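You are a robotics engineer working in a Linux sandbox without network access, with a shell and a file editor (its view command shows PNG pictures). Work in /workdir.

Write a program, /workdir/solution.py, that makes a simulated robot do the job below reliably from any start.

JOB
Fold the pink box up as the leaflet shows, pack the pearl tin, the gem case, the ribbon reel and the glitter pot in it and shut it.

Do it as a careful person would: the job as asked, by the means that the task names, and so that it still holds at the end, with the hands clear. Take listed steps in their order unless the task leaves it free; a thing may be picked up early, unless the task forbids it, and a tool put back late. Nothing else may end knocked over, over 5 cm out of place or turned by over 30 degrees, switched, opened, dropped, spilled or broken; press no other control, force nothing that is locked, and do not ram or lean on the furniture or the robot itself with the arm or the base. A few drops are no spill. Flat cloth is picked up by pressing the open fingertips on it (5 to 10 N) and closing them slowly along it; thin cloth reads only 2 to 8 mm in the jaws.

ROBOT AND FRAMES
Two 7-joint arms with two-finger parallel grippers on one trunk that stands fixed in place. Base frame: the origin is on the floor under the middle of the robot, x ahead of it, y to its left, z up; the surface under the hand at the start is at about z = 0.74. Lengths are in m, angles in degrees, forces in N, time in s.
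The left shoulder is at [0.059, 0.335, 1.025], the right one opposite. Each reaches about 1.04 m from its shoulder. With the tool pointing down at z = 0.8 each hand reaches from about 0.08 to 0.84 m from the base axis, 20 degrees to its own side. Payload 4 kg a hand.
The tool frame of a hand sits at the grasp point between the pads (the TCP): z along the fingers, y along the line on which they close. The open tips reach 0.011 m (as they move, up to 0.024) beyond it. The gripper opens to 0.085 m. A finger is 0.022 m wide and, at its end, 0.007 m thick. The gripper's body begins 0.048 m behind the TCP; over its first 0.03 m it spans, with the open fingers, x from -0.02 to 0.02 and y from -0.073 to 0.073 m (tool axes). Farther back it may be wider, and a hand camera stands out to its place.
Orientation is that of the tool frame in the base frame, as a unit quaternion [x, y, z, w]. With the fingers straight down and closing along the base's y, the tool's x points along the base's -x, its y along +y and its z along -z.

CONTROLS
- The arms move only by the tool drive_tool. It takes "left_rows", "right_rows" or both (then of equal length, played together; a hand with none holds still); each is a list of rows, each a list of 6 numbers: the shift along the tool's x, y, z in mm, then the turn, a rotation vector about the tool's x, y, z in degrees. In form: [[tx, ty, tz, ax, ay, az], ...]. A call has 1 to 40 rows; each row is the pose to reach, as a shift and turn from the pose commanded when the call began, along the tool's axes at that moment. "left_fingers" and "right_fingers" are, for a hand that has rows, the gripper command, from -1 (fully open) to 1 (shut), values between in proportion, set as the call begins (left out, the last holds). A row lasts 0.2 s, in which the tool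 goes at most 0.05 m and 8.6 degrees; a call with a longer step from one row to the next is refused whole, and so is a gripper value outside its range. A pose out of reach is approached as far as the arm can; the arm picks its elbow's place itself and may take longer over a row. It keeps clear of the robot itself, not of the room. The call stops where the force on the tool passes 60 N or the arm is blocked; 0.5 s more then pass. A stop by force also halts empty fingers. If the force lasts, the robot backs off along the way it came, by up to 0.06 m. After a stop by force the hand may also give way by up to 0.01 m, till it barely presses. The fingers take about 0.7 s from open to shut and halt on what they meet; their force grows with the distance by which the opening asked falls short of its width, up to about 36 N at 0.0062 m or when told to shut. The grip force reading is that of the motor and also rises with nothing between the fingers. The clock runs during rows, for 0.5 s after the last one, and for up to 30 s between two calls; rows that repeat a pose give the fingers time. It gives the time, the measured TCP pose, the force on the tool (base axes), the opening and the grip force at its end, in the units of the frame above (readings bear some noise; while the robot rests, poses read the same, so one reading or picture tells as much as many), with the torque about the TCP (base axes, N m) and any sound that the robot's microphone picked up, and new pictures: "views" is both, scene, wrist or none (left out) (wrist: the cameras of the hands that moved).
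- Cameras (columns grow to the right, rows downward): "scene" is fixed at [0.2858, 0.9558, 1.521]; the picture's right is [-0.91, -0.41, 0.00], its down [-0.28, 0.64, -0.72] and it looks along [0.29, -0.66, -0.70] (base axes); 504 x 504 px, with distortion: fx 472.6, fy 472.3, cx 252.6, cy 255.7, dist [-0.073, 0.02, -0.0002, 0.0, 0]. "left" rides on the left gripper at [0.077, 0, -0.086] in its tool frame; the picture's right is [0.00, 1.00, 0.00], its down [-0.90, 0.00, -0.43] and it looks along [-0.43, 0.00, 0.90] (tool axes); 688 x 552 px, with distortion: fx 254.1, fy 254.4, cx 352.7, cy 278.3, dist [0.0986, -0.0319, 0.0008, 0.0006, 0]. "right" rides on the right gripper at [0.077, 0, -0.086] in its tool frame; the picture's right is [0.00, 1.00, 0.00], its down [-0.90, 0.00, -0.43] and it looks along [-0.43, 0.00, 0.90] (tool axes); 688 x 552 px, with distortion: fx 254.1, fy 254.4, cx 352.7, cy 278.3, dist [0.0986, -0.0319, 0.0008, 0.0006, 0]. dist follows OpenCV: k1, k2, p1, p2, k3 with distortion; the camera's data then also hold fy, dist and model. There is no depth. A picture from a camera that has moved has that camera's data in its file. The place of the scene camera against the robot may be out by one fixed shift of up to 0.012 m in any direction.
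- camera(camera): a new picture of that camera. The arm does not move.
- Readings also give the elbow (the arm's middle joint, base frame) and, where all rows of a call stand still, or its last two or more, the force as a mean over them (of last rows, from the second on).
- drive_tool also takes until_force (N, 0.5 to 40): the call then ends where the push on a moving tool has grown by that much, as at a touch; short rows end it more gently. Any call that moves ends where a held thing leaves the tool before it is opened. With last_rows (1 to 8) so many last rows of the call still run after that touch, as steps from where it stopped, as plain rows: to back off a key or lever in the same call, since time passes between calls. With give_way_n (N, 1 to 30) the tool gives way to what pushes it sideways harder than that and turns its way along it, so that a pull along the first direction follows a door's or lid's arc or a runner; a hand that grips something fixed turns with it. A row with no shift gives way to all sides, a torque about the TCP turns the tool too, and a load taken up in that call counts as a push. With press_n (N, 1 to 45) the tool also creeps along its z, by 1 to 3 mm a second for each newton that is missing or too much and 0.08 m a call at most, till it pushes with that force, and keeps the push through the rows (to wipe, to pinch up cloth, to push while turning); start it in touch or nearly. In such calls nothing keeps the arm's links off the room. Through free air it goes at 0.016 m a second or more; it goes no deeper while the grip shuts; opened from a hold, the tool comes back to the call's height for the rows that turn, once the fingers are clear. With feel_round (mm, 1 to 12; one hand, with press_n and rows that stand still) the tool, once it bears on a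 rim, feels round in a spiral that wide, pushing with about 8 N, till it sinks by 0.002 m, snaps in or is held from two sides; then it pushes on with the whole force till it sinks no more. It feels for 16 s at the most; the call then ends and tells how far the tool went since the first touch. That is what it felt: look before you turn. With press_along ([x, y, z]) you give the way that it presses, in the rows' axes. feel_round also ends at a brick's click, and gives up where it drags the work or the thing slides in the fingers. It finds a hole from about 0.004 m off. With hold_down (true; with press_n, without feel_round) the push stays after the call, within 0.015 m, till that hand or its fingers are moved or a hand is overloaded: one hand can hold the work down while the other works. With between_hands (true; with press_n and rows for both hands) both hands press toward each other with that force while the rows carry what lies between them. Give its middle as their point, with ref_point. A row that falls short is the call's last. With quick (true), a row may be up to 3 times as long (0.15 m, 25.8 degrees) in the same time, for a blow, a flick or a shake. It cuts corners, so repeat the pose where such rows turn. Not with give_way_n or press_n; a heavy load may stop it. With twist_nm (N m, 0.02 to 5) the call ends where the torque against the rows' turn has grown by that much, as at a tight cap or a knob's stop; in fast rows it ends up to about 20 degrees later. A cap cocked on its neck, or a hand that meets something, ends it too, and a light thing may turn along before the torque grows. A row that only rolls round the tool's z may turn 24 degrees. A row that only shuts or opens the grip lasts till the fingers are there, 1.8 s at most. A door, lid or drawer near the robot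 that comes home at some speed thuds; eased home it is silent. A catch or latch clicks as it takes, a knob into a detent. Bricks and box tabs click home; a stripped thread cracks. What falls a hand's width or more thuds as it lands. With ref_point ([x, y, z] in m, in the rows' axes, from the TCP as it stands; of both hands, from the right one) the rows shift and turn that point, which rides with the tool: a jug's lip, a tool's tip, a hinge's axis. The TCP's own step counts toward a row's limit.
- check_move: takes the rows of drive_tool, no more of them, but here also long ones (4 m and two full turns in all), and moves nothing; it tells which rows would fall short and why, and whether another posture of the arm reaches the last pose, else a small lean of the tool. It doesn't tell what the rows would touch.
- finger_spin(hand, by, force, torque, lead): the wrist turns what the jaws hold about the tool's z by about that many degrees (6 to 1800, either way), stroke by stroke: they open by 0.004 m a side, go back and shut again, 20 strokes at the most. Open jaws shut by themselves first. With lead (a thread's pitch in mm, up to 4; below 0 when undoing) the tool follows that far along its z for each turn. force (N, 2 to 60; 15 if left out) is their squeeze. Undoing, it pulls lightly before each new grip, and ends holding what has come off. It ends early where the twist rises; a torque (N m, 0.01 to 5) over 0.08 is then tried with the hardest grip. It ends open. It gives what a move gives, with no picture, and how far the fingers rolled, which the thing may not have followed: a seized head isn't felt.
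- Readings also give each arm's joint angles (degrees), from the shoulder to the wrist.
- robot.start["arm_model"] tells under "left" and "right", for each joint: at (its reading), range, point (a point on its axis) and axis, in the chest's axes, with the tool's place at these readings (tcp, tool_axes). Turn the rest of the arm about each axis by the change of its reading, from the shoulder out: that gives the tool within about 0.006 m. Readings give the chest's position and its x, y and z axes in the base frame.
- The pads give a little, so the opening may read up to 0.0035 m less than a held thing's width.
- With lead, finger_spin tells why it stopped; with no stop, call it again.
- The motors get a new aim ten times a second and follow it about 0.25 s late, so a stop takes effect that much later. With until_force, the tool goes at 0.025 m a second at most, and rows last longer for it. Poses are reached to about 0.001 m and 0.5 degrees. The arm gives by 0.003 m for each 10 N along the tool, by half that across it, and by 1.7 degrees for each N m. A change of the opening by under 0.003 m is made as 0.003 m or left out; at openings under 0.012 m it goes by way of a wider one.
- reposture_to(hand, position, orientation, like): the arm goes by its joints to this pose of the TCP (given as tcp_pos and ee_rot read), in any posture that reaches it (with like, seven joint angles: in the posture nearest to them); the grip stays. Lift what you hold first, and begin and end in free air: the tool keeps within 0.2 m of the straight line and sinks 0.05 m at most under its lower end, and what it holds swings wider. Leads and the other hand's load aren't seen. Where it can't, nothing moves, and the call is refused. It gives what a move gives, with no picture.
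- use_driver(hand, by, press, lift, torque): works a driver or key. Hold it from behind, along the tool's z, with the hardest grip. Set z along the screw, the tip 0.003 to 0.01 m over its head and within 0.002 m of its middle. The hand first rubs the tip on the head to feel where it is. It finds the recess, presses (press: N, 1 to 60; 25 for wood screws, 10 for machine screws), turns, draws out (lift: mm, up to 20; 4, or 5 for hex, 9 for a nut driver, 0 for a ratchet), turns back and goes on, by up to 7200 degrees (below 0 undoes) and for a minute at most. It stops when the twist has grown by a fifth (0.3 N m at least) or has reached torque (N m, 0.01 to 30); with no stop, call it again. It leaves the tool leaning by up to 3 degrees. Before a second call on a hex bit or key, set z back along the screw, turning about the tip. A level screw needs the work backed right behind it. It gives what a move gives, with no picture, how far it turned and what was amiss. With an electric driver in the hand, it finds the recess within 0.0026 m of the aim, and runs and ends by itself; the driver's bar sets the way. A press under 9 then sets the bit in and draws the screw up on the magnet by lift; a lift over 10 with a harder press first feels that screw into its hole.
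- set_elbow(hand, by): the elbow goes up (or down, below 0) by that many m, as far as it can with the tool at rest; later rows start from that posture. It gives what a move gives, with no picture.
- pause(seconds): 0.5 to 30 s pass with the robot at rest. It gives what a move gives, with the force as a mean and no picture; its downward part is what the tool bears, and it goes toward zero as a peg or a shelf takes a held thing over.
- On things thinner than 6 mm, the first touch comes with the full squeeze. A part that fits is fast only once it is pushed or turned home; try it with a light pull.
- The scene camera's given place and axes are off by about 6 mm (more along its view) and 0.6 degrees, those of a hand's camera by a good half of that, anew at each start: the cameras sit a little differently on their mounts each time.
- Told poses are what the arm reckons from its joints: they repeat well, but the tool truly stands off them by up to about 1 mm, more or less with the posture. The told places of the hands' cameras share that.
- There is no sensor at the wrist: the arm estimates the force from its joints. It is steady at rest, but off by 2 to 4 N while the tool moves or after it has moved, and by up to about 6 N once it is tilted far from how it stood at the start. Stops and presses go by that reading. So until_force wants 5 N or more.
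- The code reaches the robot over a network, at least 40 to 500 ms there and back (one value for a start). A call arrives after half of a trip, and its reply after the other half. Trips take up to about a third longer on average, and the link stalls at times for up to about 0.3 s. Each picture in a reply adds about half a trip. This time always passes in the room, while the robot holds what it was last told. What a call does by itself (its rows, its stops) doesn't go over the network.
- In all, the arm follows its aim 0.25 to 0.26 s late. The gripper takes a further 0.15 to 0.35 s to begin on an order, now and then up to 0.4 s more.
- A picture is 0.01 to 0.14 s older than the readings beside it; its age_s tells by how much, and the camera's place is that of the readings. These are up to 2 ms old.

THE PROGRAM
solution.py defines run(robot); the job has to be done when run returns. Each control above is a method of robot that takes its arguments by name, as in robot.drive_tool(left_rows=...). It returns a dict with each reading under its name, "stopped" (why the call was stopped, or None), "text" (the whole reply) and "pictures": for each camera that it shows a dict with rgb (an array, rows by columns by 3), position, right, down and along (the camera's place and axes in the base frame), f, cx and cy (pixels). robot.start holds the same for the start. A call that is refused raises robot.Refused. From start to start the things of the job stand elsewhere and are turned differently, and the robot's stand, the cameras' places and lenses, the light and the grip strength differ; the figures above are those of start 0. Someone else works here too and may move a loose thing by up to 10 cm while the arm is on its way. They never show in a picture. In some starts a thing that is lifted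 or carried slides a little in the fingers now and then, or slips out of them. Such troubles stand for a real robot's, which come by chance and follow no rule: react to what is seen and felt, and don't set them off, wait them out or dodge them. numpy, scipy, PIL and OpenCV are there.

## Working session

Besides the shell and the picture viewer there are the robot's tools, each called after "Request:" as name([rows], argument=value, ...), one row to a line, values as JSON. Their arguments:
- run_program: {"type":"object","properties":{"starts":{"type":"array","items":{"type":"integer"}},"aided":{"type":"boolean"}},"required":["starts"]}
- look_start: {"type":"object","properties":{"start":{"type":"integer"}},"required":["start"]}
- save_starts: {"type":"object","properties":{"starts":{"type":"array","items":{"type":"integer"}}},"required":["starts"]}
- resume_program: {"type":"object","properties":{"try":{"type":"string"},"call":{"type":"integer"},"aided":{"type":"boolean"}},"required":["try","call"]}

Start 0 reads:
time: 0.0
left_tcp_pos: [0.5128, 0.1796, 1.0357]
left_ee_rot: [0.0, 1.0, 0.0, 0.0]
left_ft_force: [0.0, 0.0, 0.0]
left_ft_torque: [0.0, 0.0, 0.0]
left_grip_width: 0.0851
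left_grasp_force: 0.1
left_joint angles: [-7.0, 29.4, -42.4, 77.1, 19.6, 80.8, 145.2]
left_elbow: [0.2611, 0.3621, 1.393]
right_tcp_pos: [0.5031, -0.2052, 0.9945]
right_ee_rot: [0.0, 1.0, 0.002, 0.0]
right_ft_force: [0.0, 0.0, 0.0]
right_ft_torque: [0.0, 0.0, 0.0]
right_grip_width: 0.0851
right_grasp_force: 0.0
right_joint angles: [-15.1, 31.1, -49.4, 85.9, 24.0, 74.0, 143.2]
right_elbow: [0.2641, -0.3928, 1.3878]
chest position: [0.0, -0.0001, 1.0247]
chest axes: [[1.0, 0.0004, 0.0], [-0.0004, 1.0, 0.0], [0.0, 0.0, 1.0]]
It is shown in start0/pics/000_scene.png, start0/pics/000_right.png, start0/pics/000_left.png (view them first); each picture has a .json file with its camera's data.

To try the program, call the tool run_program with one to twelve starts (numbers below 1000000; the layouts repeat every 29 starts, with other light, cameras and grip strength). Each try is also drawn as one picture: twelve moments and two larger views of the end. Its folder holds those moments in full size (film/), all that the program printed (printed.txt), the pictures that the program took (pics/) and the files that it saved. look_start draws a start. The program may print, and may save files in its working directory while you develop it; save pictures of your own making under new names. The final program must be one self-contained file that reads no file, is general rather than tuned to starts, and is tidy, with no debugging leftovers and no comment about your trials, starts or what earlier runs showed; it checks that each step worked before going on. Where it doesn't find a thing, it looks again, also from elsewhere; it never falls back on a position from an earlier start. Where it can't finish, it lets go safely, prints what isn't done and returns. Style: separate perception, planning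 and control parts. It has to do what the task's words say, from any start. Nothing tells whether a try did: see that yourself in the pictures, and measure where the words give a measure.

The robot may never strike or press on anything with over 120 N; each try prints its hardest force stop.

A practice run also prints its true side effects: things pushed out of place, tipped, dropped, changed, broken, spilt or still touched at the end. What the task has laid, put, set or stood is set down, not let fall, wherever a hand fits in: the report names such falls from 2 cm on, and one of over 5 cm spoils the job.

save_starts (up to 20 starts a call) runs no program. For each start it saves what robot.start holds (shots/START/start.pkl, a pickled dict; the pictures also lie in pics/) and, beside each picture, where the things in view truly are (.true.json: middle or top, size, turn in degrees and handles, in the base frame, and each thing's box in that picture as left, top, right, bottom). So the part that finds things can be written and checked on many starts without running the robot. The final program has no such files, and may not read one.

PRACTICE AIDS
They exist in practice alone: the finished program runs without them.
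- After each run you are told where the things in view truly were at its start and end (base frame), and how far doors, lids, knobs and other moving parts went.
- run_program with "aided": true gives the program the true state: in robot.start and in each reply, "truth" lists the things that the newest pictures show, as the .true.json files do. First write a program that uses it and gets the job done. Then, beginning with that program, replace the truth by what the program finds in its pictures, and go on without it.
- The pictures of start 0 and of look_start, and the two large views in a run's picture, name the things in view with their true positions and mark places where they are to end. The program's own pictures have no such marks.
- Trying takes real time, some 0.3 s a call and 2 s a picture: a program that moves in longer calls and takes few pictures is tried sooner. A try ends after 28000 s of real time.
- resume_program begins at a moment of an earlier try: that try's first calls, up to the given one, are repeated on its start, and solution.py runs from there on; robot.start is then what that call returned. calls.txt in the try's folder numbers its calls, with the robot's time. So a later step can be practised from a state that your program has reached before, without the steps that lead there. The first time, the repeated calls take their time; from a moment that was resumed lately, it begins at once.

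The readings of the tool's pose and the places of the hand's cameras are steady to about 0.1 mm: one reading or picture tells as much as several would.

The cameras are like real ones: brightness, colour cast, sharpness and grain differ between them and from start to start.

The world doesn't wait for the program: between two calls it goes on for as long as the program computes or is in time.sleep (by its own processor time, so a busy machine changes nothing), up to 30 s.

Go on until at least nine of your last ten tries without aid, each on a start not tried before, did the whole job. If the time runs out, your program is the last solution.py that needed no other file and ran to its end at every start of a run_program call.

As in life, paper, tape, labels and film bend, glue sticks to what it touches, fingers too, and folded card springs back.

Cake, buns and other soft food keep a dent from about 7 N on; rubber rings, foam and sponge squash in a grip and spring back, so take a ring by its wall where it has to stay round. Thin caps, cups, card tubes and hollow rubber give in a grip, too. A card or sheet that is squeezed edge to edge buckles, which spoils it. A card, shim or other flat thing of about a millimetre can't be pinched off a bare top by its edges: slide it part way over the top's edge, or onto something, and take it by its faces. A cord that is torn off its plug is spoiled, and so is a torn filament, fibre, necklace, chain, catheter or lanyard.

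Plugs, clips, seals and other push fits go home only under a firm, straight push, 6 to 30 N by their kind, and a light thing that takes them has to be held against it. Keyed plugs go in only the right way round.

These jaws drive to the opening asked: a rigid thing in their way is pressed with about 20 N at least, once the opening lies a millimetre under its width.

```bash
cd /workdir; ls -laR . | head -50; nproc; free -g; python3 -c "import numpy, scipy, cv2, PIL; print(numpy.__version__, scipy.__version__, cv2.__version__, PIL.__version__)"; python3 --version; pip list 2>/dev/null
```

```text
.:
total 16
drwxr-xr-x  4 agent agent 4096 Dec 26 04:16 .
drwxr-xr-x 22 root  root  4096 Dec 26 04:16 ..
drwxr-xr-x  2 agent agent 4096 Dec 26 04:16 pics
drwxr-xr-x  3 agent agent 4096 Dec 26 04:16 start0

./pics:
total 8
drwxr-xr-x 2 agent agent 4096 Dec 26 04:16 .
drwxr-xr-x 4 agent agent 4096 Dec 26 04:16 ..

./start0:
total 12
drwxr-xr-x 3 agent agent 4096 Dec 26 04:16 .
drwxr-xr-x 4 agent agent 4096 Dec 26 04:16 ..
drwxr-xr-x 2 agent agent 4096 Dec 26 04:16 pics

./start0/pics:
total 1468
drwxr-xr-x 2 agent agent   4096 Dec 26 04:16 .
drwxr-xr-x 3 agent agent   4096 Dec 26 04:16 ..
-rw-r--r-- 1 agent agent    272 Jan  1  1970 000_left.json
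-rw-r--r-- 1 agent agent 571806 Jan  1  1970 000_left.png
-rw-r--r-- 1 agent agent    274 Jan  1  1970 000_right.json
-rw-r--r-- 1 agent agent 531333 Jan  1  1970 000_right.png
-rw-r--r-- 1 agent agent    271 Jan  1  1970 000_scene.json
-rw-r--r-- 1 agent agent 374366 Jan  1  1970 000_scene.png
2
               total        used        free      shared  buff/cache   available
Mem:               3           0           3           0           0           3
Swap:              0           0           0
2.3.5 1.16.1 4.12.0 12.3.0
Python 3.13.15
```

View /workdir/start0/pics/000_scene.png

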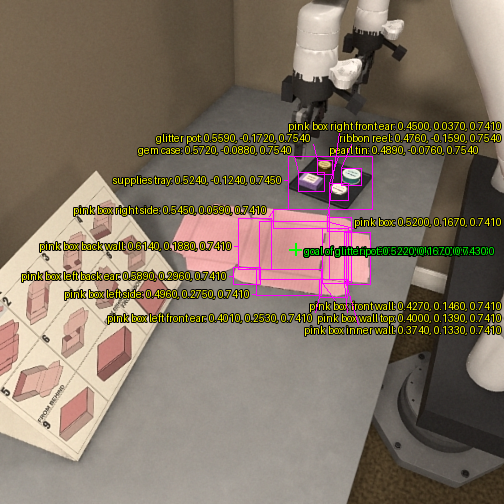

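View /workdir/start0/pics/000_right.png

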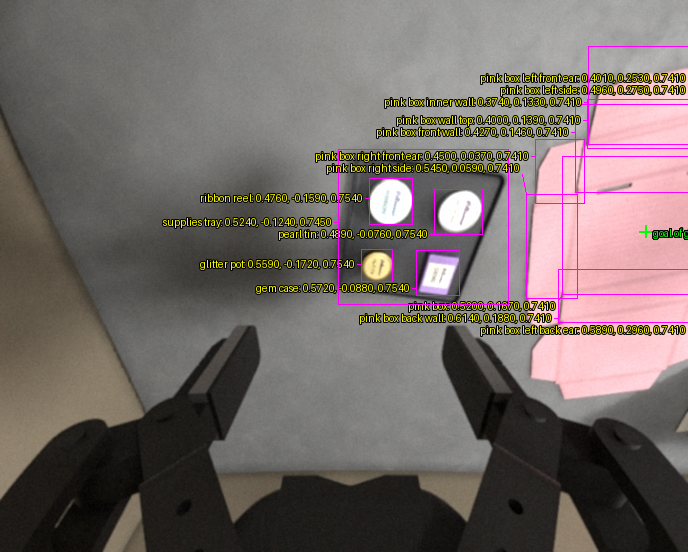

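View /workdir/start0/pics/000_left.png

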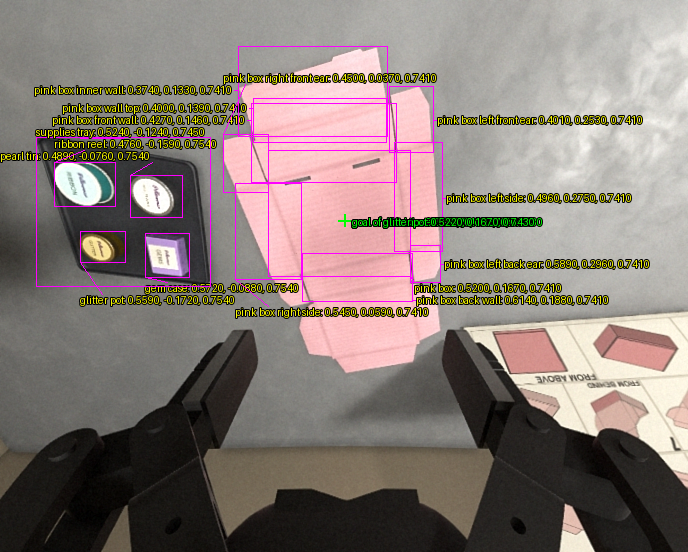

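Request:
save_starts(starts=[0,1,2,3,4,5,6,7,8,9,10,11,12,13,14])

```text
shots/0: start.pkl, pics/000_scene.true.json, pics/000_right.true.json, pics/000_left.true.json
shots/1: start.pkl, pics/000_scene.true.json, pics/000_right.true.json, pics/000_left.true.json
shots/2: start.pkl, pics/000_scene.true.json, pics/000_right.true.json, pics/000_left.true.json
shots/3: start.pkl, pics/000_scene.true.json, pics/000_right.true.json, pics/000_left.true.json
shots/4: start.pkl, pics/000_scene.true.json, pics/000_right.true.json, pics/000_left.true.json
shots/5: start.pkl, pics/000_scene.true.json, pics/000_right.true.json, pics/000_left.true.json
shots/6: start.pkl, pics/000_scene.true.json, pics/000_right.true.json, pics/000_left.true.json
shots/7: start.pkl, pics/000_scene.true.json, pics/000_right.true.json, pics/000_left.true.json
shots/8: start.pkl, pics/000_scene.true.json, pics/000_right.true.json, pics/000_left.true.json
shots/9: start.pkl, pics/000_scene.true.json, pics/000_right.true.json, pics/000_left.true.json
shots/10: start.pkl, pics/000_scene.true.json, pics/000_right.true.json, pics/000_left.true.json
shots/11: start.pkl, pics/000_scene.true.json, pics/000_right.true.json, pics/000_left.true.json
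shots/12: start.pkl, pics/000_scene.true.json, pics/000_right.true.json, pics/000_left.true.json
shots/13: start.pkl, pics/000_scene.true.json, pics/000_right.true.json, pics/000_left.true.json
shots/14: start.pkl, pics/000_scene.true.json, pics/000_right.true.json, pics/000_left.true.json
```

```bash
cd /workdir; cat start0/pics/*.json; ls -R shots | head -40
```

```text
{"position": [0.4354, 0.1793, 1.1211], "right": [0.0004, 1.0, -0.0008], "down": [0.9029, -0.0, 0.4299], "along": [0.4299, -0.0009, -0.9029], "f": 254.1, "cx": 352.7, "cy": 278.3, "fy": 254.4, "dist": [0.0986, -0.0319, 0.0008, 0.0006, 0], "model": "radial", "age_s": 0.044}{"position": [0.4266, -0.2055, 1.0804], "right": [0.0004, 1.0, 0.0015], "down": [0.9029, -0.0011, 0.4298], "along": [0.4298, 0.0011, -0.9029], "f": 254.1, "cx": 352.7, "cy": 278.3, "fy": 254.4, "dist": [0.0986, -0.0319, 0.0008, 0.0006, 0], "model": "radial", "age_s": 0.041}{"position": [0.2858, 0.9558, 1.521], "right": [-0.9143, -0.4051, 0.0], "down": [-0.2822, 0.6369, -0.7174], "along": [0.2906, -0.6559, -0.6966], "f": 472.6, "cx": 252.6, "cy": 255.7, "fy": 472.3, "dist": [-0.073, 0.02, -0.0002, 0.0, 0], "model": "radial", "age_s": 0.095}shots:
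0
1
10
11
12
13
14
2
3
4
5
6
7
8
9

shots/0:
pics
start.pkl

shots/0/pics:
000_left.json
000_left.png
000_left.true.json
000_right.json
000_right.png
000_right.true.json
000_scene.json
000_scene.png
000_scene.true.json

shots/1:
pics
start.pkl

shots/1/pics:
000_left.json
000_left.png
000_left.true.json
```

Request:
save_starts(starts=[15,16,17,18,19,20,21,22,23,24,25,26,27,28])

```text
shots/15: start.pkl, pics/000_scene.true.json, pics/000_right.true.json, pics/000_left.true.json
shots/16: start.pkl, pics/000_scene.true.json, pics/000_right.true.json, pics/000_left.true.json
shots/17: start.pkl, pics/000_scene.true.json, pics/000_right.true.json, pics/000_left.true.json
shots/18: start.pkl, pics/000_scene.true.json, pics/000_right.true.json, pics/000_left.true.json
shots/19: start.pkl, pics/000_scene.true.json, pics/000_right.true.json, pics/000_left.true.json
shots/20: start.pkl, pics/000_scene.true.json, pics/000_right.true.json, pics/000_left.true.json
shots/21: start.pkl, pics/000_scene.true.json, pics/000_right.true.json, pics/000_left.true.json
shots/22: start.pkl, pics/000_scene.true.json, pics/000_right.true.json, pics/000_left.true.json
shots/23: start.pkl, pics/000_scene.true.json, pics/000_right.true.json, pics/000_left.true.json
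shots/24: start.pkl, pics/000_scene.true.json, pics/000_right.true.json, pics/000_left.true.json
shots/25: start.pkl, pics/000_scene.true.json, pics/000_right.true.json, pics/000_left.true.json
shots/26: start.pkl, pics/000_scene.true.json, pics/000_right.true.json, pics/000_left.true.json
shots/27: start.pkl, pics/000_scene.true.json, pics/000_right.true.json, pics/000_left.true.json
shots/28: start.pkl, pics/000_scene.true.json, pics/000_right.true.json, pics/000_left.true.json
```

```bash
cd /workdir; cat shots/0/pics/000_scene.true.json; echo; cat shots/0/pics/000_left.true.json; python3 -c "
import pickle
d=pickle.load(open('shots/0/start.pkl','rb'))
for k,v in d.items():
    if k=='pictures':
        for c,p in v.items(): print(c,{a:(b if a!='rgb' else b.shape) for a,b in p.items()})
    else: print(k,':',v)
"
```

```text
{"time_s": 0.0, "things": [{"name": "pink box", "centre": [0.52, 0.167, 0.741], "size": [0.173, 0.143, 0.003], "yaw": -77.0, "tilt": 0, "foot_top_z": [0.74, 0.743], "box": [259, 221, 329, 279]}, {"name": "pearl tin", "centre": [0.489, -0.076, 0.754], "size": [0.05, 0.05, 0.02], "yaw": -8.0, "tilt": 0, "foot_top_z": [0.744, 0.764], "box": [329, 183, 348, 200]}, {"name": "pink box inside", "top": [0.522, 0.167, 0.743], "size": [0.146, 0.106], "yaw": -77.0}, {"name": "gem case", "centre": [0.572, -0.088, 0.754], "size": [0.056, 0.04, 0.02], "yaw": -8.0, "tilt": 0, "foot_top_z": [0.744, 0.764], "box": [298, 172, 324, 191]}, {"name": "ribbon reel", "centre": [0.476, -0.159, 0.754], "size": [0.05, 0.05, 0.02], "yaw": -8.0, "tilt": 0, "foot_top_z": [0.744, 0.764], "box": [341, 168, 361, 185]}, {"name": "glitter pot", "centre": [0.559, -0.172, 0.754], "size": [0.042, 0.042, 0.02], "yaw": -8.0, "tilt": 0, "foot_top_z": [0.744, 0.764], "box": [317, 160, 332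, 174]}, {"name": "supplies tray", "centre": [0.524, -0.124, 0.745], "size": [0.18, 0.18, 0.01], "yaw": -8.0, "tilt": 0, "foot_top_z": [0.74, 0.75], "box": [288, 156, 372, 209]}, {"name": "pink box front wall", "centre": [0.427, 0.146, 0.741], "moves": "turns", "axis": [-0.22, 0.97, 0.0], "pivot": [0.451, 0.151, 0.741], "now": -0.0, "shut_open": [90.0, 0.0], "box": [322, 228, 348, 283]}, {"name": "pink box left side", "centre": [0.496, 0.275, 0.741], "moves": "turns", "axis": [0.97, 0.22, 0.0], "pivot": [0.501, 0.251, 0.741], "now": 0.0, "shut_open": [90.0, 0.0], "box": [256, 269, 321, 295]}, {"name": "pink box back wall", "centre": [0.614, 0.188, 0.741], "moves": "turns", "axis": [0.22, -0.97, 0.0], "pivot": [0.59, 0.183, 0.741], "now": -0.0, "shut_open": [90.0, 0.0], "box": [238, 218, 271, 269]}, {"name": "pink box wall top", "centre": [0.4, 0.139, 0.741], "moves": "turns", "axis": [-0.22, 0.97, 0.0], "pivot": [0.404, 0.14, 0.741], "now": -0.0, "shut_open": [90.0, 0.0], "box": [344, 232, 351, 282]}, {"name": "pink box right side", "centre": [0.545, 0.059, 0.741], "moves": "turns", "axis": [-0.97, -0.22, 0.0], "pivot": [0.54, 0.083, 0.741], "now": 0.0, "shut_open": [90.0, 0.0], "box": [273, 209, 329, 228]}, {"name": "pink box left front ear", "centre": [0.401, 0.253, 0.741], "handles": [[0.381, 0.238, 0.741]], "moves": "turns", "axis": [-0.22, 0.97, 0.0], "pivot": [0.429, 0.26, 0.741], "now": -0.0, "shut_open": [90.0, 0.0], "box": [319, 279, 347, 297]}, {"name": "pink box left back ear", "centre": [0.589, 0.296, 0.741], "handles": [[0.611, 0.291, 0.741]], "moves": "turns", "axis": [0.22, -0.97, 0.0], "pivot": [0.562, 0.291, 0.741], "now": 0.0, "shut_open": [90.0, 0.0], "box": [233, 267, 260, 284]}, {"name": "pink box inner wall", "centre": [0.374, 0.133, 0.741], "handles":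 [[0.359, 0.13, 0.741]], "moves": "turns", "axis": [-0.22, 0.97, 0.0], "pivot": [0.397, 0.139, 0.741], "now": 0.0, "shut_open": [90.0, 0.0], "box": [346, 232, 370, 284]}, {"name": "pink box right front ear", "centre": [0.45, 0.037, 0.741], "handles": [[0.427, 0.037, 0.741]], "moves": "turns", "axis": [-0.22, 0.97, 0.0], "pivot": [0.479, 0.043, 0.741], "now": -0.0, "shut_open": [90.0, 0.0], "box": [327, 217, 351, 231]}]}
{"time_s": 0.0, "things": [{"name": "pink box", "centre": [0.52, 0.167, 0.741], "size": [0.173, 0.143, 0.003], "yaw": -77.0, "tilt": 0, "foot_top_z": [0.74, 0.743], "box": [268, 150, 410, 276]}, {"name": "pearl tin", "centre": [0.489, -0.076, 0.754], "size": [0.05, 0.05, 0.02], "yaw": -8.0, "tilt": 0, "foot_top_z": [0.744, 0.764], "box": [130, 175, 182, 217]}, {"name": "pink box inside", "top": [0.522, 0.167, 0.743], "size": [0.146, 0.106], "yaw": -77.0}, {"name": "gem case", "centre": [0.572, -0.088, 0.754], "size": [0.056, 0.04, 0.02], "yaw": -8.0, "tilt": 0, "foot_top_z": [0.744, 0.764], "box": [145, 233, 189, 277]}, {"name": "ribbon reel", "centre": [0.476, -0.159, 0.754], "size": [0.05, 0.05, 0.02], "yaw": -8.0, "tilt": 0, "foot_top_z": [0.744, 0.764], "box": [54, 162, 115, 206]}, {"name": "glitter pot", "centre": [0.559, -0.172, 0.754], "size": [0.042, 0.042, 0.02], "yaw": -8.0, "tilt": 0, "foot_top_z": [0.744, 0.764], "box": [80, 231, 125, 262]}, {"name": "supplies tray", "centre": [0.524, -0.124, 0.745], "size": [0.18, 0.18, 0.01], "yaw": -8.0, "tilt": 0, "foot_top_z": [0.74, 0.75], "box": [36, 137, 210, 286]}, {"name": "pink box front wall", "centre": [0.427, 0.146, 0.741], "moves": "turns", "axis": [-0.22, 0.97, 0.0], "pivot": [0.451, 0.151, 0.741], "now": -0.0, "shut_open": [90.0, 0.0], "box": [251, 103, 396, 182]}, {"name": "pink box left side",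 "centre": [0.496, 0.275, 0.741], "moves": "turns", "axis": [0.97, 0.22, 0.0], "pivot": [0.501, 0.251, 0.741], "now": 0.0, "shut_open": [90.0, 0.0], "box": [394, 142, 442, 251]}, {"name": "pink box back wall", "centre": [0.614, 0.188, 0.741], "moves": "turns", "axis": [0.22, -0.97, 0.0], "pivot": [0.59, 0.183, 0.741], "now": -0.0, "shut_open": [90.0, 0.0], "box": [302, 253, 412, 301]}, {"name": "pink box wall top", "centre": [0.4, 0.139, 0.741], "moves": "turns", "axis": [-0.22, 0.97, 0.0], "pivot": [0.404, 0.14, 0.741], "now": -0.0, "shut_open": [90.0, 0.0], "box": [253, 98, 386, 142]}, {"name": "pink box right side", "centre": [0.545, 0.059, 0.741], "moves": "turns", "axis": [-0.97, -0.22, 0.0], "pivot": [0.54, 0.083, 0.741], "now": 0.0, "shut_open": [90.0, 0.0], "box": [235, 183, 301, 279]}, {"name": "pink box left front ear", "centre": [0.401, 0.253, 0.741], "handles": [[0.381, 0.238, 0.741]], "moves": "turns", "axis": [-0.22, 0.97, 0.0], "pivot": [0.429, 0.26, 0.741], "now": -0.0, "shut_open": [90.0, 0.0], "box": [389, 86, 433, 152]}, {"name": "pink box left back ear", "centre": [0.589, 0.296, 0.741], "handles": [[0.611, 0.291, 0.741]], "moves": "turns", "axis": [0.22, -0.97, 0.0], "pivot": [0.562, 0.291, 0.741], "now": 0.0, "shut_open": [90.0, 0.0], "box": [410, 245, 440, 282]}, {"name": "pink box inner wall", "centre": [0.374, 0.133, 0.741], "handles": [[0.359, 0.13, 0.741]], "moves": "turns", "axis": [-0.22, 0.97, 0.0], "pivot": [0.397, 0.139, 0.741], "now": 0.0, "shut_open": [90.0, 0.0], "box": [238, 46, 387, 136]}, {"name": "pink box right front ear", "centre": [0.45, 0.037, 0.741], "handles": [[0.427, 0.037, 0.741]], "moves": "turns", "axis": [-0.22, 0.97, 0.0], "pivot": [0.479, 0.043, 0.741], "now": -0.0, "shut_open": [90.0, 0.0], "box": [223, 134, 268, 192]}]}stopped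 : None
text : time: 0.0
left_tcp_pos: [0.5128, 0.1796, 1.0357]
left_ee_rot: [0.0, 1.0, 0.0, 0.0]
left_ft_force: [0.0, 0.0, 0.0]
left_ft_torque: [0.0, 0.0, 0.0]
left_grip_width: 0.0851
left_grasp_force: 0.1
left_joint angles: [-7.0, 29.4, -42.4, 77.1, 19.6, 80.8, 145.2]
left_elbow: [0.2611, 0.3621, 1.393]
right_tcp_pos: [0.5031, -0.2052, 0.9945]
right_ee_rot: [0.0, 1.0, 0.002, 0.0]
right_ft_force: [0.0, 0.0, 0.0]
right_ft_torque: [0.0, 0.0, 0.0]
right_grip_width: 0.0851
right_grasp_force: 0.0
right_joint angles: [-15.1, 31.1, -49.4, 85.9, 24.0, 74.0, 143.2]
right_elbow: [0.2641, -0.3928, 1.3878]
chest position: [0.0, -0.0001, 1.0247]
chest axes: [[1.0, 0.0004, 0.0], [-0.0004, 1.0, 0.0], [0.0, 0.0, 1.0]]
time : 0.0
left_tcp_pos : [0.5128, 0.1796, 1.0357]
left_ee_rot : [0.0, 1.0, 0.0, 0.0]
left_ft_force : [0.0, 0.0, 0.0]
left_ft_torque : [0.0, 0.0, 0.0]
left_grip_width : 0.0851
left_grasp_force : 0.1
left_joint angles : [-7.0, 29.4, -42.4, 77.1, 19.6, 80.8, 145.2]
left_elbow : [0.2611, 0.3621, 1.393]
right_tcp_pos : [0.5031, -0.2052, 0.9945]
right_ee_rot : [0.0, 1.0, 0.002, 0.0]
right_ft_force : [0.0, 0.0, 0.0]
right_ft_torque : [0.0, 0.0, 0.0]
right_grip_width : 0.0851
right_grasp_force : 0.0
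right_joint angles : [-15.1, 31.1, -49.4, 85.9, 24.0, 74.0, 143.2]
right_elbow : [0.2641, -0.3928, 1.3878]
chest position : [0.0, -0.0001, 1.0247]
chest axes : [[1.0, 0.0004, 0.0], [-0.0004, 1.0, 0.0], [0.0, 0.0, 1.0]]
scene {'position': array([0.2858, 0.9558, 1.521 ]), 'right': array([-0.9143, -0.4051,  0.    ]), 'down': array([-0.2822,  0.6369, -0.7174]), 'along': array([ 0.2906, -0.6559, -0.6966]), 'f': 472.6, 'cx': 252.6, 'cy': 255.7, 'fy': 472.3, 'dist': array([-0.073 ,  0.02  , -0.0002,  0.    ,  0.    ]), 'model': 'radial', 'age_s': 0.095, 'rgb': (504, 504, 3)}
right {'position': array([ 0.4266, -0.2055,  1.0804]), 'right': array([4.0e-04, 1.0e+00, 1.5e-03]), 'down': array([ 0.9029, -0.0011,  0.4298]), 'along': array([ 0.4298,  0.0011, -0.9029]), 'f': 254.1, 'cx': 352.7, 'cy': 278.3, 'fy': 254.4, 'dist': array([ 0.0986, -0.0319,  0.0008,  0.0006,  0.    ]), 'model': 'radial', 'age_s': 0.041, 'rgb': (552, 688, 3)}
left {'position': array([0.4354, 0.1793, 1.1211]), 'right': array([ 4.e-04,  1.e+00, -8.e-04]), 'down': array([ 0.9029, -0.    ,  0.4299]), 'along': array([ 4.299e-01, -9.000e-04, -9.029e-01]), 'f': 254.1, 'cx': 352.7, 'cy': 278.3, 'fy': 254.4, 'dist': array([ 0.0986, -0.0319,  0.0008,  0.0006,  0.    ]), 'model': 'radial', 'age_s': 0.044, 'rgb': (552, 688, 3)}
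arm_model : {'left': {'at': [-6.96, 29.44, -42.36, 77.13, 19.64, 80.76, 145.24], 'range': [[-175.0, 175.0], [-126.0, 126.0], [-175.0, 175.0], [2.0, 145.0], [-175.0, 175.0], [-117.0, 117.0], [-175.0, 175.0]], 'point': [[0.06, 0.33, -0.1284], [0.0594, 0.3353, 0.0], [0.1612, 0.3542, 0.1832], [0.2607, 0.3616, 0.3685], [0.4266, 0.2392, 0.3373], [0.5124, 0.1794, 0.3203], [0.5124, 0.1793, 0.1529]], 'axis': [[0.0, 0.0, -1.0], [-0.1212, 0.9926, 0.0], [0.4879, 0.0596, 0.8709], [0.4929, 0.8046, -0.3312], [0.811, -0.5627, -0.1601], [0.5702, 0.8215, 0.0007], [0.0007, 0.0004, -1.0]], 'slides': [False, False, False, False, False, False, False], 'tcp': [0.5125, 0.1794, 0.0108], 'tool_axes': [[-1.0, 0.0001, -0.0007], [0.0001, 1.0, 0.0004], [0.0007, 0.0004, -1.0]]}, 'right': {'at': [-15.15, 31.12, -49.44, 85.9, 23.99, 73.99, 143.16], 'range': [[-175.0, 175.0], [-126.0, 126.0], [-175.0, 175.0], [2.0, 145.0], [-175.0, 175.0], [-117.0, 117.0], [-175.0, 175.0]], 'point': [[0.06, -0.33, -0.1284], [0.0586, -0.3352, 0.0], [0.1619, -0.3698, 0.1801], [0.2639, -0.3931, 0.3627], [0.4214, -0.2678, 0.3081], [0.5028, -0.2066, 0.2791], [0.5028, -0.206, 0.1117]], 'axis': [[0.0, 0.0, 1.0], [0.2613, 0.9652, 0.0], [-0.4988, 0.1351, -0.8561], [-0.4579, 0.7976, 0.3926], [-0.7697, -0.5767, 0.2739], [-0.5993, 0.8006, 0.0018], [-0.0006, -0.0027, 1.0]], 'slides': [False, False, False, False, False, False, False], 'tcp': [0.5029, -0.2056, -0.0304], 'tool_axes': [[-1.0, 0.0003, -0.0006], [0.0003, 1.0, 0.0027], [0.0006, 0.0027, -1.0]]}}
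```

```bash
cd /workdir; mkdir -p tmp; cat > summ.py <<'E'
import json,pickle,numpy as np
for s in range(29):
    d=pickle.load(open(f'shots/{s}/start.pkl','rb'))
    T={}
    for c in ('scene','left','right'):
        for t in json.load(open(f'shots/{s}/pics/000_{c}.true.json'))['things']: T[t['name']]=t
    b=T['pink box']
    print(s,b['centre'],b['size'],b['yaw'],'tray',T['supplies tray']['centre'],T['supplies tray']['yaw'], 'L',d['left_tcp_pos'],'R',d['right_tcp_pos'], d['chest position'], np.round(d['scene']['position'],2))
    print('    ',[(n[:3],T[n]['centre'][:2],T[n]['size'],T[n]['yaw']) for n in ('pearl tin','gem case','ribbon reel','glitter pot') if n in T], [n for n in T if not n.startswith('pink') and n not in ('pearl tin','gem case','ribbon reel','glitter pot','supplies tray')])
E
python3 summ.py
python3 -c "
from PIL import Image
W=Image.new('RGB',(504*4,504*3))
for i in range(12):
    W.paste(Image.open(f'shots/{i}/pics/000_scene.png'),((i%4)*504,(i//4)*504))
W.save('tmp/sc.png')
"
```

```text
Traceback (most recent call last):
  File "/workdir/summ.py", line 8, in <module>
    print(s,b['centre'],b['size'],b['yaw'],'tray',T['supplies tray']['centre'],T['supplies tray']['yaw'], 'L',d['left_tcp_pos'],'R',d['right_tcp_pos'], d['chest position'], np.round(d['scene']['position'],2))
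                                                                                                                                                                                      ~^^^^^^^^^
KeyError: 'scene'
```

View /workdir/tmp/sc.png

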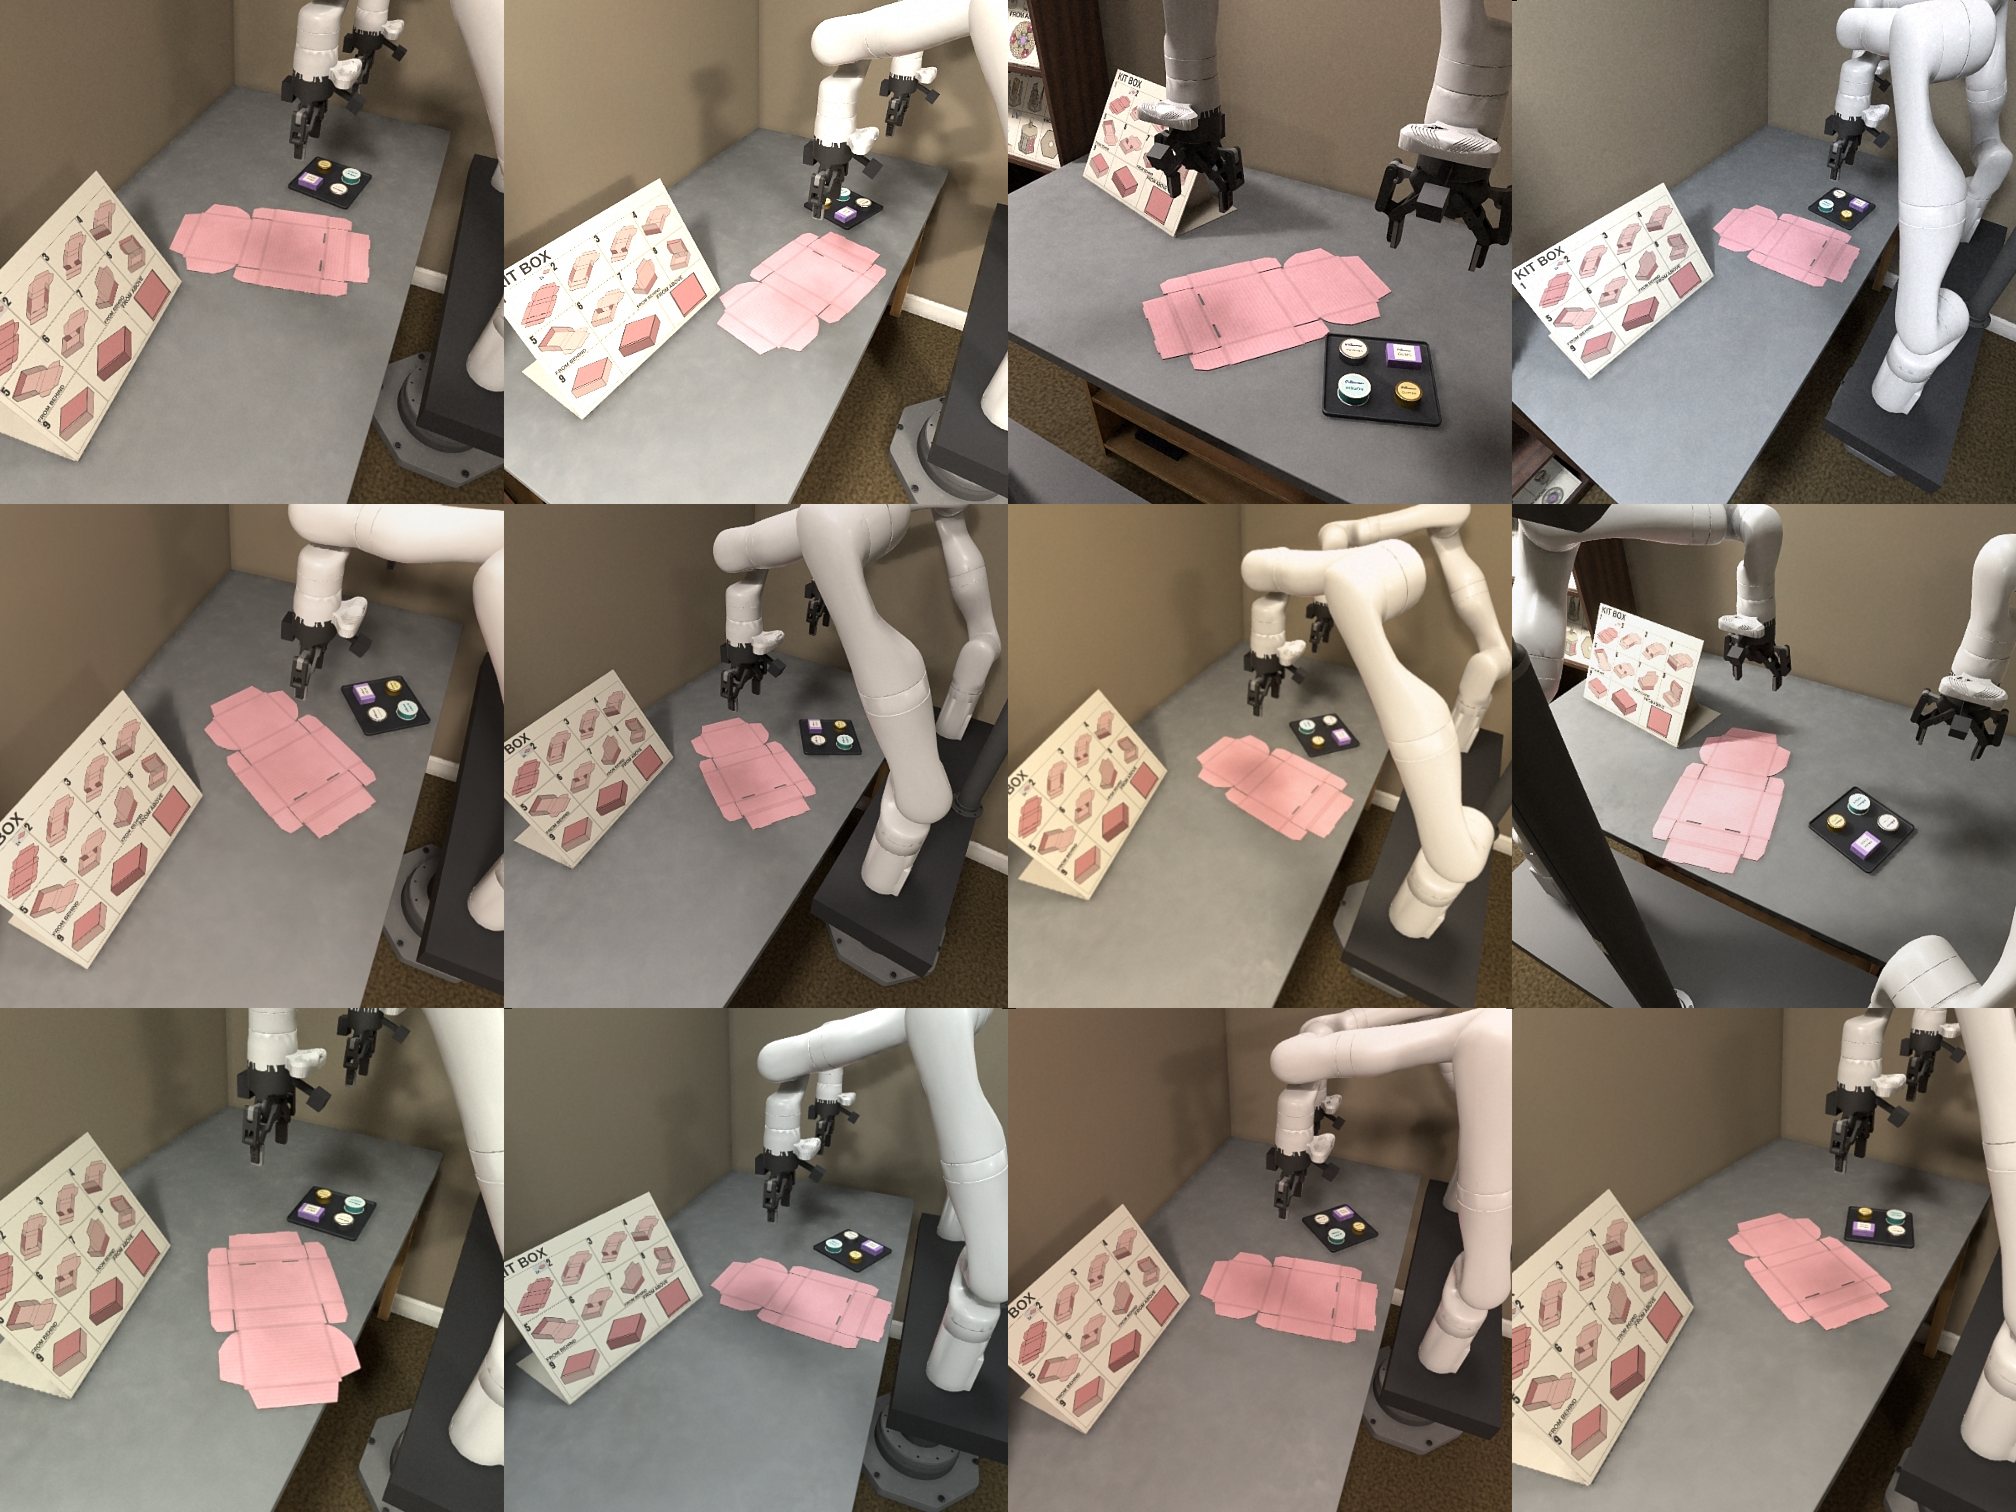

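```bash
cd /workdir; sed -i "s/d\['scene'\]/d['pictures']['scene']/" summ.py; python3 summ.py
```

```text
0 [0.52, 0.167, 0.741] [0.173, 0.143, 0.003] -77.0 tray [0.524, -0.124, 0.745] -8.0 L [0.5128, 0.1796, 1.0357] R [0.5031, -0.2052, 0.9945] [0.0, -0.0001, 1.0247] [0.29 0.96 1.52]
     [('pea', [0.489, -0.076], [0.05, 0.05, 0.02], -8.0), ('gem', [0.572, -0.088], [0.056, 0.04, 0.02], -8.0), ('rib', [0.476, -0.159], [0.05, 0.05, 0.02], -8.0), ('gli', [0.559, -0.172], [0.042, 0.042, 0.02], -8.0)] []
1 [0.53, 0.141, 0.741] [0.173, 0.143, 0.003] -12.0 tray [0.587, -0.188, 0.745] 71.0 L [0.4997, 0.2132, 0.997] R [0.4874, -0.2402, 1.0044] [0.0, 0.0, 1.0247] [0.23 0.95 1.48]
     [('pea', [0.534, -0.214], [0.05, 0.05, 0.02], 71.0), ('gem', [0.561, -0.134], [0.056, 0.04, 0.02], 71.0), ('rib', [0.613, -0.241], [0.05, 0.05, 0.02], 71.0), ('gli', [0.64, -0.162], [0.042, 0.042, 0.02], 71.0)] []
2 [0.565, 0.209, 0.742] [0.173, 0.143, 0.003] -128.0 tray [0.523, -0.079, 0.745] -68.0 L [0.4897, 0.2362, 1.0068] R [0.4412, -0.1303, 1.0641] [-0.0002, -0.0002, 1.0248] [-0.11 -0.21  1.42]
     [('pea', [0.546, -0.024], [0.05, 0.05, 0.02], -68.0), ('gem', [0.578, -0.102], [0.056, 0.04, 0.02], -68.0), ('rib', [0.468, -0.056], [0.05, 0.05, 0.02], -68.0), ('gli', [0.5, -0.134], [0.042, 0.042, 0.02], -68.0)] []
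3 [0.473, 0.016, 0.741] [0.173, 0.143, 0.003] -86.0 tray [0.443, -0.243, 0.745] 172.0 L [0.3754, 0.0171, 1.0577] R [0.5012, -0.3774, 1.0387] [0.0, 0.0001, 1.0248] [0.1  0.79 1.55]
     [('pea', [0.479, -0.29], [0.05, 0.05, 0.02], 172.0), ('gem', [0.396, -0.278], [0.056, 0.04, 0.02], 172.0), ('rib', [0.491, -0.207], [0.05, 0.05, 0.02], 172.0), ('gli', [0.408, -0.195], [0.042, 0.042, 0.02], 172.0)] []Traceback (most recent call last):
  File "/workdir/summ.py", line 8, in <module>
    print(s,b['centre'],b['size'],b['yaw'],'tray',T['supplies tray']['centre'],T['supplies tray']['yaw'], 'L',d['left_tcp_pos'],'R',d['right_tcp_pos'], d['chest position'], np.round(d['pictures']['scene']['position'],2))
                                                  ~^^^^^^^^^^^^^^^^^
KeyError: 'supplies tray'
```

```bash
cd /workdir; cat > summ.py <<'E'
import json,pickle,numpy as np
for s in range(29):
    d=pickle.load(open(f'shots/{s}/start.pkl','rb'))
    T={}
    for c in ('scene','left','right'):
        for t in json.load(open(f'shots/{s}/pics/000_{c}.true.json'))['things']: T[t['name']]=t
    b=T['pink box']
    its=[n for n in ('pearl tin','gem case','ribbon reel','glitter pot') if n in T]
    c=np.mean([T[n]['centre'] for n in its],0)
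    print(s,b['centre'],b['size'][:2],'dir',b['yaw']+90,'tray',np.round(c[:2],3),T[its[0]]['yaw'],len(its), 'L',d['left_tcp_pos'],'R',d['right_tcp_pos'], np.round(d['pictures']['scene']['position'],2),[n for n in T if not n.startswith('pink') and n not in ('pearl tin','gem case','ribbon reel','glitter pot','supplies tray')])
E
python3 summ.py
python3 -c "
from PIL import Image
W=Image.new('RGB',(400*5,400*4))
for i in range(12,29):
    W.paste(Image.open(f'shots/{i}/pics/000_scene.png').resize((400,400)),(((i-12)%5)*400,((i-12)//5)*400))
W.save('tmp/sc.png')
"
```

```text
0 [0.52, 0.167, 0.741] [0.173, 0.143] dir 13.0 tray [ 0.524 -0.124] -8.0 4 L [0.5128, 0.1796, 1.0357] R [0.5031, -0.2052, 0.9945] [0.29 0.96 1.52] []
1 [0.53, 0.141, 0.741] [0.173, 0.143] dir 78.0 tray [ 0.587 -0.188] 71.0 4 L [0.4997, 0.2132, 0.997] R [0.4874, -0.2402, 1.0044] [0.23 0.95 1.48] []
2 [0.565, 0.209, 0.742] [0.173, 0.143] dir -38.0 tray [ 0.523 -0.079] -68.0 4 L [0.4897, 0.2362, 1.0068] R [0.4412, -0.1303, 1.0641] [-0.11 -0.21  1.42] []
3 [0.473, 0.016, 0.741] [0.173, 0.143] dir 4.0 tray [ 0.444 -0.242] 172.0 4 L [0.3754, 0.0171, 1.0577] R [0.5012, -0.3774, 1.0387] [0.1  0.79 1.55] []
4 [0.52, 0.155, 0.741] [0.173, 0.143] dir -32.0 tray [ 0.388 -0.125] -52.0 4 L [0.5142, 0.1755, 1.0411] R [0.4624, -0.286, 1.0591] [0.33 0.83 1.65] []
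5 [0.474, 0.222, 0.741] [0.173, 0.143] dir -32.0 tray [ 0.381 -0.066] -56.0 4 L [0.4786, 0.2573, 1.0158] R [0.5109, -0.185, 1.0379] [0.04 0.87 1.49] []
6 [0.459, 0.12, 0.741] [0.173, 0.143] dir -9.0 tray [ 0.456 -0.157] 137.0 4 L [0.5315, 0.1117, 1.0055] R [0.5514, -0.2991, 0.9794] [0.18 0.79 1.54] []
7 [0.381, 0.155, 0.741] [0.173, 0.143] dir 12.0 tray [ 0.471 -0.166] 160.0 4 L [0.5271, 0.1326, 1.023] R [0.4688, -0.2747, 1.0426] [-0.17 -0.23  1.55] []
8 [0.498, 0.17, 0.741] [0.173, 0.143] dir 125.0 tray [ 0.484 -0.136] 0.0 4 L [0.5197, 0.1593, 1.0386] R [0.495, -0.2242, 1.0567] [0.21 0.81 1.4 ] []
9 [0.382, 0.194, 0.741] [0.173, 0.143] dir -4.0 tray [ 0.353 -0.096] 153.0 4 L [0.491, 0.2325, 1.006] R [0.5011, -0.2108, 1.0178] [0.22 1.05 1.44] []
10 [0.401, 0.259, 0.741] [0.173, 0.143] dir 9.0 tray [ 0.404 -0.051] -130.0 4 L [0.4704, 0.2723, 1.0387] R [0.538, -0.0791, 0.9754] [0.24 1.   1.6 ] []
11 [0.508, 0.093, 0.741] [0.173, 0.143] dir -30.0 tray [ 0.463 -0.193] 21.0 4 L [0.4487, 0.0998, 1.0456] R [0.4534, -0.2994, 1.0813] [0.11 0.93 1.42] []
12 [0.414, 0.136, 0.741] [0.173, 0.143] dir -20.0 tray [ 0.467 -0.155] -117.0 4 L [0.5126, 0.1801, 1.0404] R [0.4577, -0.2944, 1.046] [-0.01 -0.44  1.5 ] []
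13 [0.527, 0.104, 0.741] [0.173, 0.143] dir 24.0 tray [ 0.526 -0.196] -152.0 4 L [0.5198, 0.1603, 1.0343] R [0.4575, -0.2934, 1.0786] [0.23 0.85 1.55] []
14 [0.478, 0.159, 0.741] [0.173, 0.143] dir -2.0 tray [ 0.45  -0.086] -104.0 4 L [0.502, 0.2086, 1.0139] R [0.4207, -0.185, 1.0784] [0.3  0.92 1.61] []
15 [0.532, 0.23, 0.741] [0.173, 0.143] dir -16.0 tray [ 0.424 -0.078] -80.0 4 L [0.5192, 0.3519, 0.9988] R [0.5199, -0.1583, 0.9976] [0.26 0.8  1.71] []
16 [0.494, 0.212, 0.741] [0.173, 0.143] dir 120.0 tray [ 0.458 -0.138] 10.0 4 L [0.4936, 0.2272, 1.0528] R [0.4974, -0.219, 1.0514] [0.14 0.76 1.69] []
17 [0.4, 0.143, 0.741] [0.173, 0.143] dir 3.0 tray [ 0.354 -0.12 ] -89.0 4 L [0.4411, 0.128, 1.0662] R [0.5128, -0.1798, 1.0443] [-0.02 -0.23  1.67] []
18 [0.456, 0.265, 0.741] [0.173, 0.143] dir 51.0 tray [ 0.377 -0.015] -85.0 4 L [0.4997, 0.3255, 1.0165] R [0.4497, -0.0982, 1.0577] [0.25 1.14 1.56] []
19 [0.432, 0.195, 0.741] [0.173, 0.143] dir -30.0 tray [ 0.322 -0.122] 16.0 4 L [0.506, 0.1981, 1.0271] R [0.5207, -0.1549, 0.9811] [0.3  0.94 1.54] []
20 [0.524, 0.235, 0.741] [0.173, 0.143] dir -46.0 tray [ 0.485 -0.116] 121.0 4 L [0.505, 0.2026, 0.9888] R [0.4377, -0.1414, 1.067] [0.26 0.99 1.43] []
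21 [0.442, 0.052, 0.742] [0.173, 0.143] dir 118.0 tray [ 0.362 -0.204] -120.0 4 L [0.53, 0.1174, 1.001] R [0.4499, -0.3832, 1.0596] [0.13 0.82 1.41] []
22 [0.374, 0.134, 0.741] [0.173, 0.143] dir -12.0 tray [ 0.448 -0.24 ] 89.0 4 L [0.4443, 0.1182, 1.0366] R [0.4765, -0.2618, 1.0402] [0.25 0.92 1.54] []
23 [0.5, 0.104, 0.741] [0.173, 0.143] dir -20.0 tray [ 0.428 -0.193] 31.0 4 L [0.4459, 0.1114, 1.0643] R [0.4902, -0.235, 0.984] [-0.    0.89  1.44] []
24 [0.571, 0.126, 0.741] [0.173, 0.143] dir 130.0 tray [ 0.477 -0.215] -110.0 4 L [0.4349, 0.1488, 1.0561] R [0.5081, -0.2826, 1.0046] [0.05 1.28 2.19] []
25 [0.46, 0.168, 0.741] [0.173, 0.143] dir 143.0 tray [ 0.452 -0.172] -12.0 4 L [0.5069, 0.1951, 1.0] R [0.4689, -0.275, 1.076] [-0.03  0.85  1.41] []
26 [0.412, 0.062, 0.741] [0.173, 0.143] dir -13.0 tray [ 0.306 -0.198] -171.0 4 L [0.4562, 0.0562, 1.0074] R [0.4312, -0.3313, 1.0548] [-0.34  1.34  2.07] []
27 [0.419, 0.163, 0.741] [0.173, 0.143] dir -27.0 tray [ 0.436 -0.199] 165.0 4 L [0.4467, 0.1074, 1.0677] R [0.4842, -0.327, 0.9987] [0.13 0.78 1.57] []
28 [0.489, 0.061, 0.741] [0.173, 0.143] dir -31.0 tray [ 0.348 -0.188] -170.0 4 L [0.4436, 0.1245, 1.0497] R [0.4942, -0.386, 1.0032] [-0.19  0.96  2.29] []
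```

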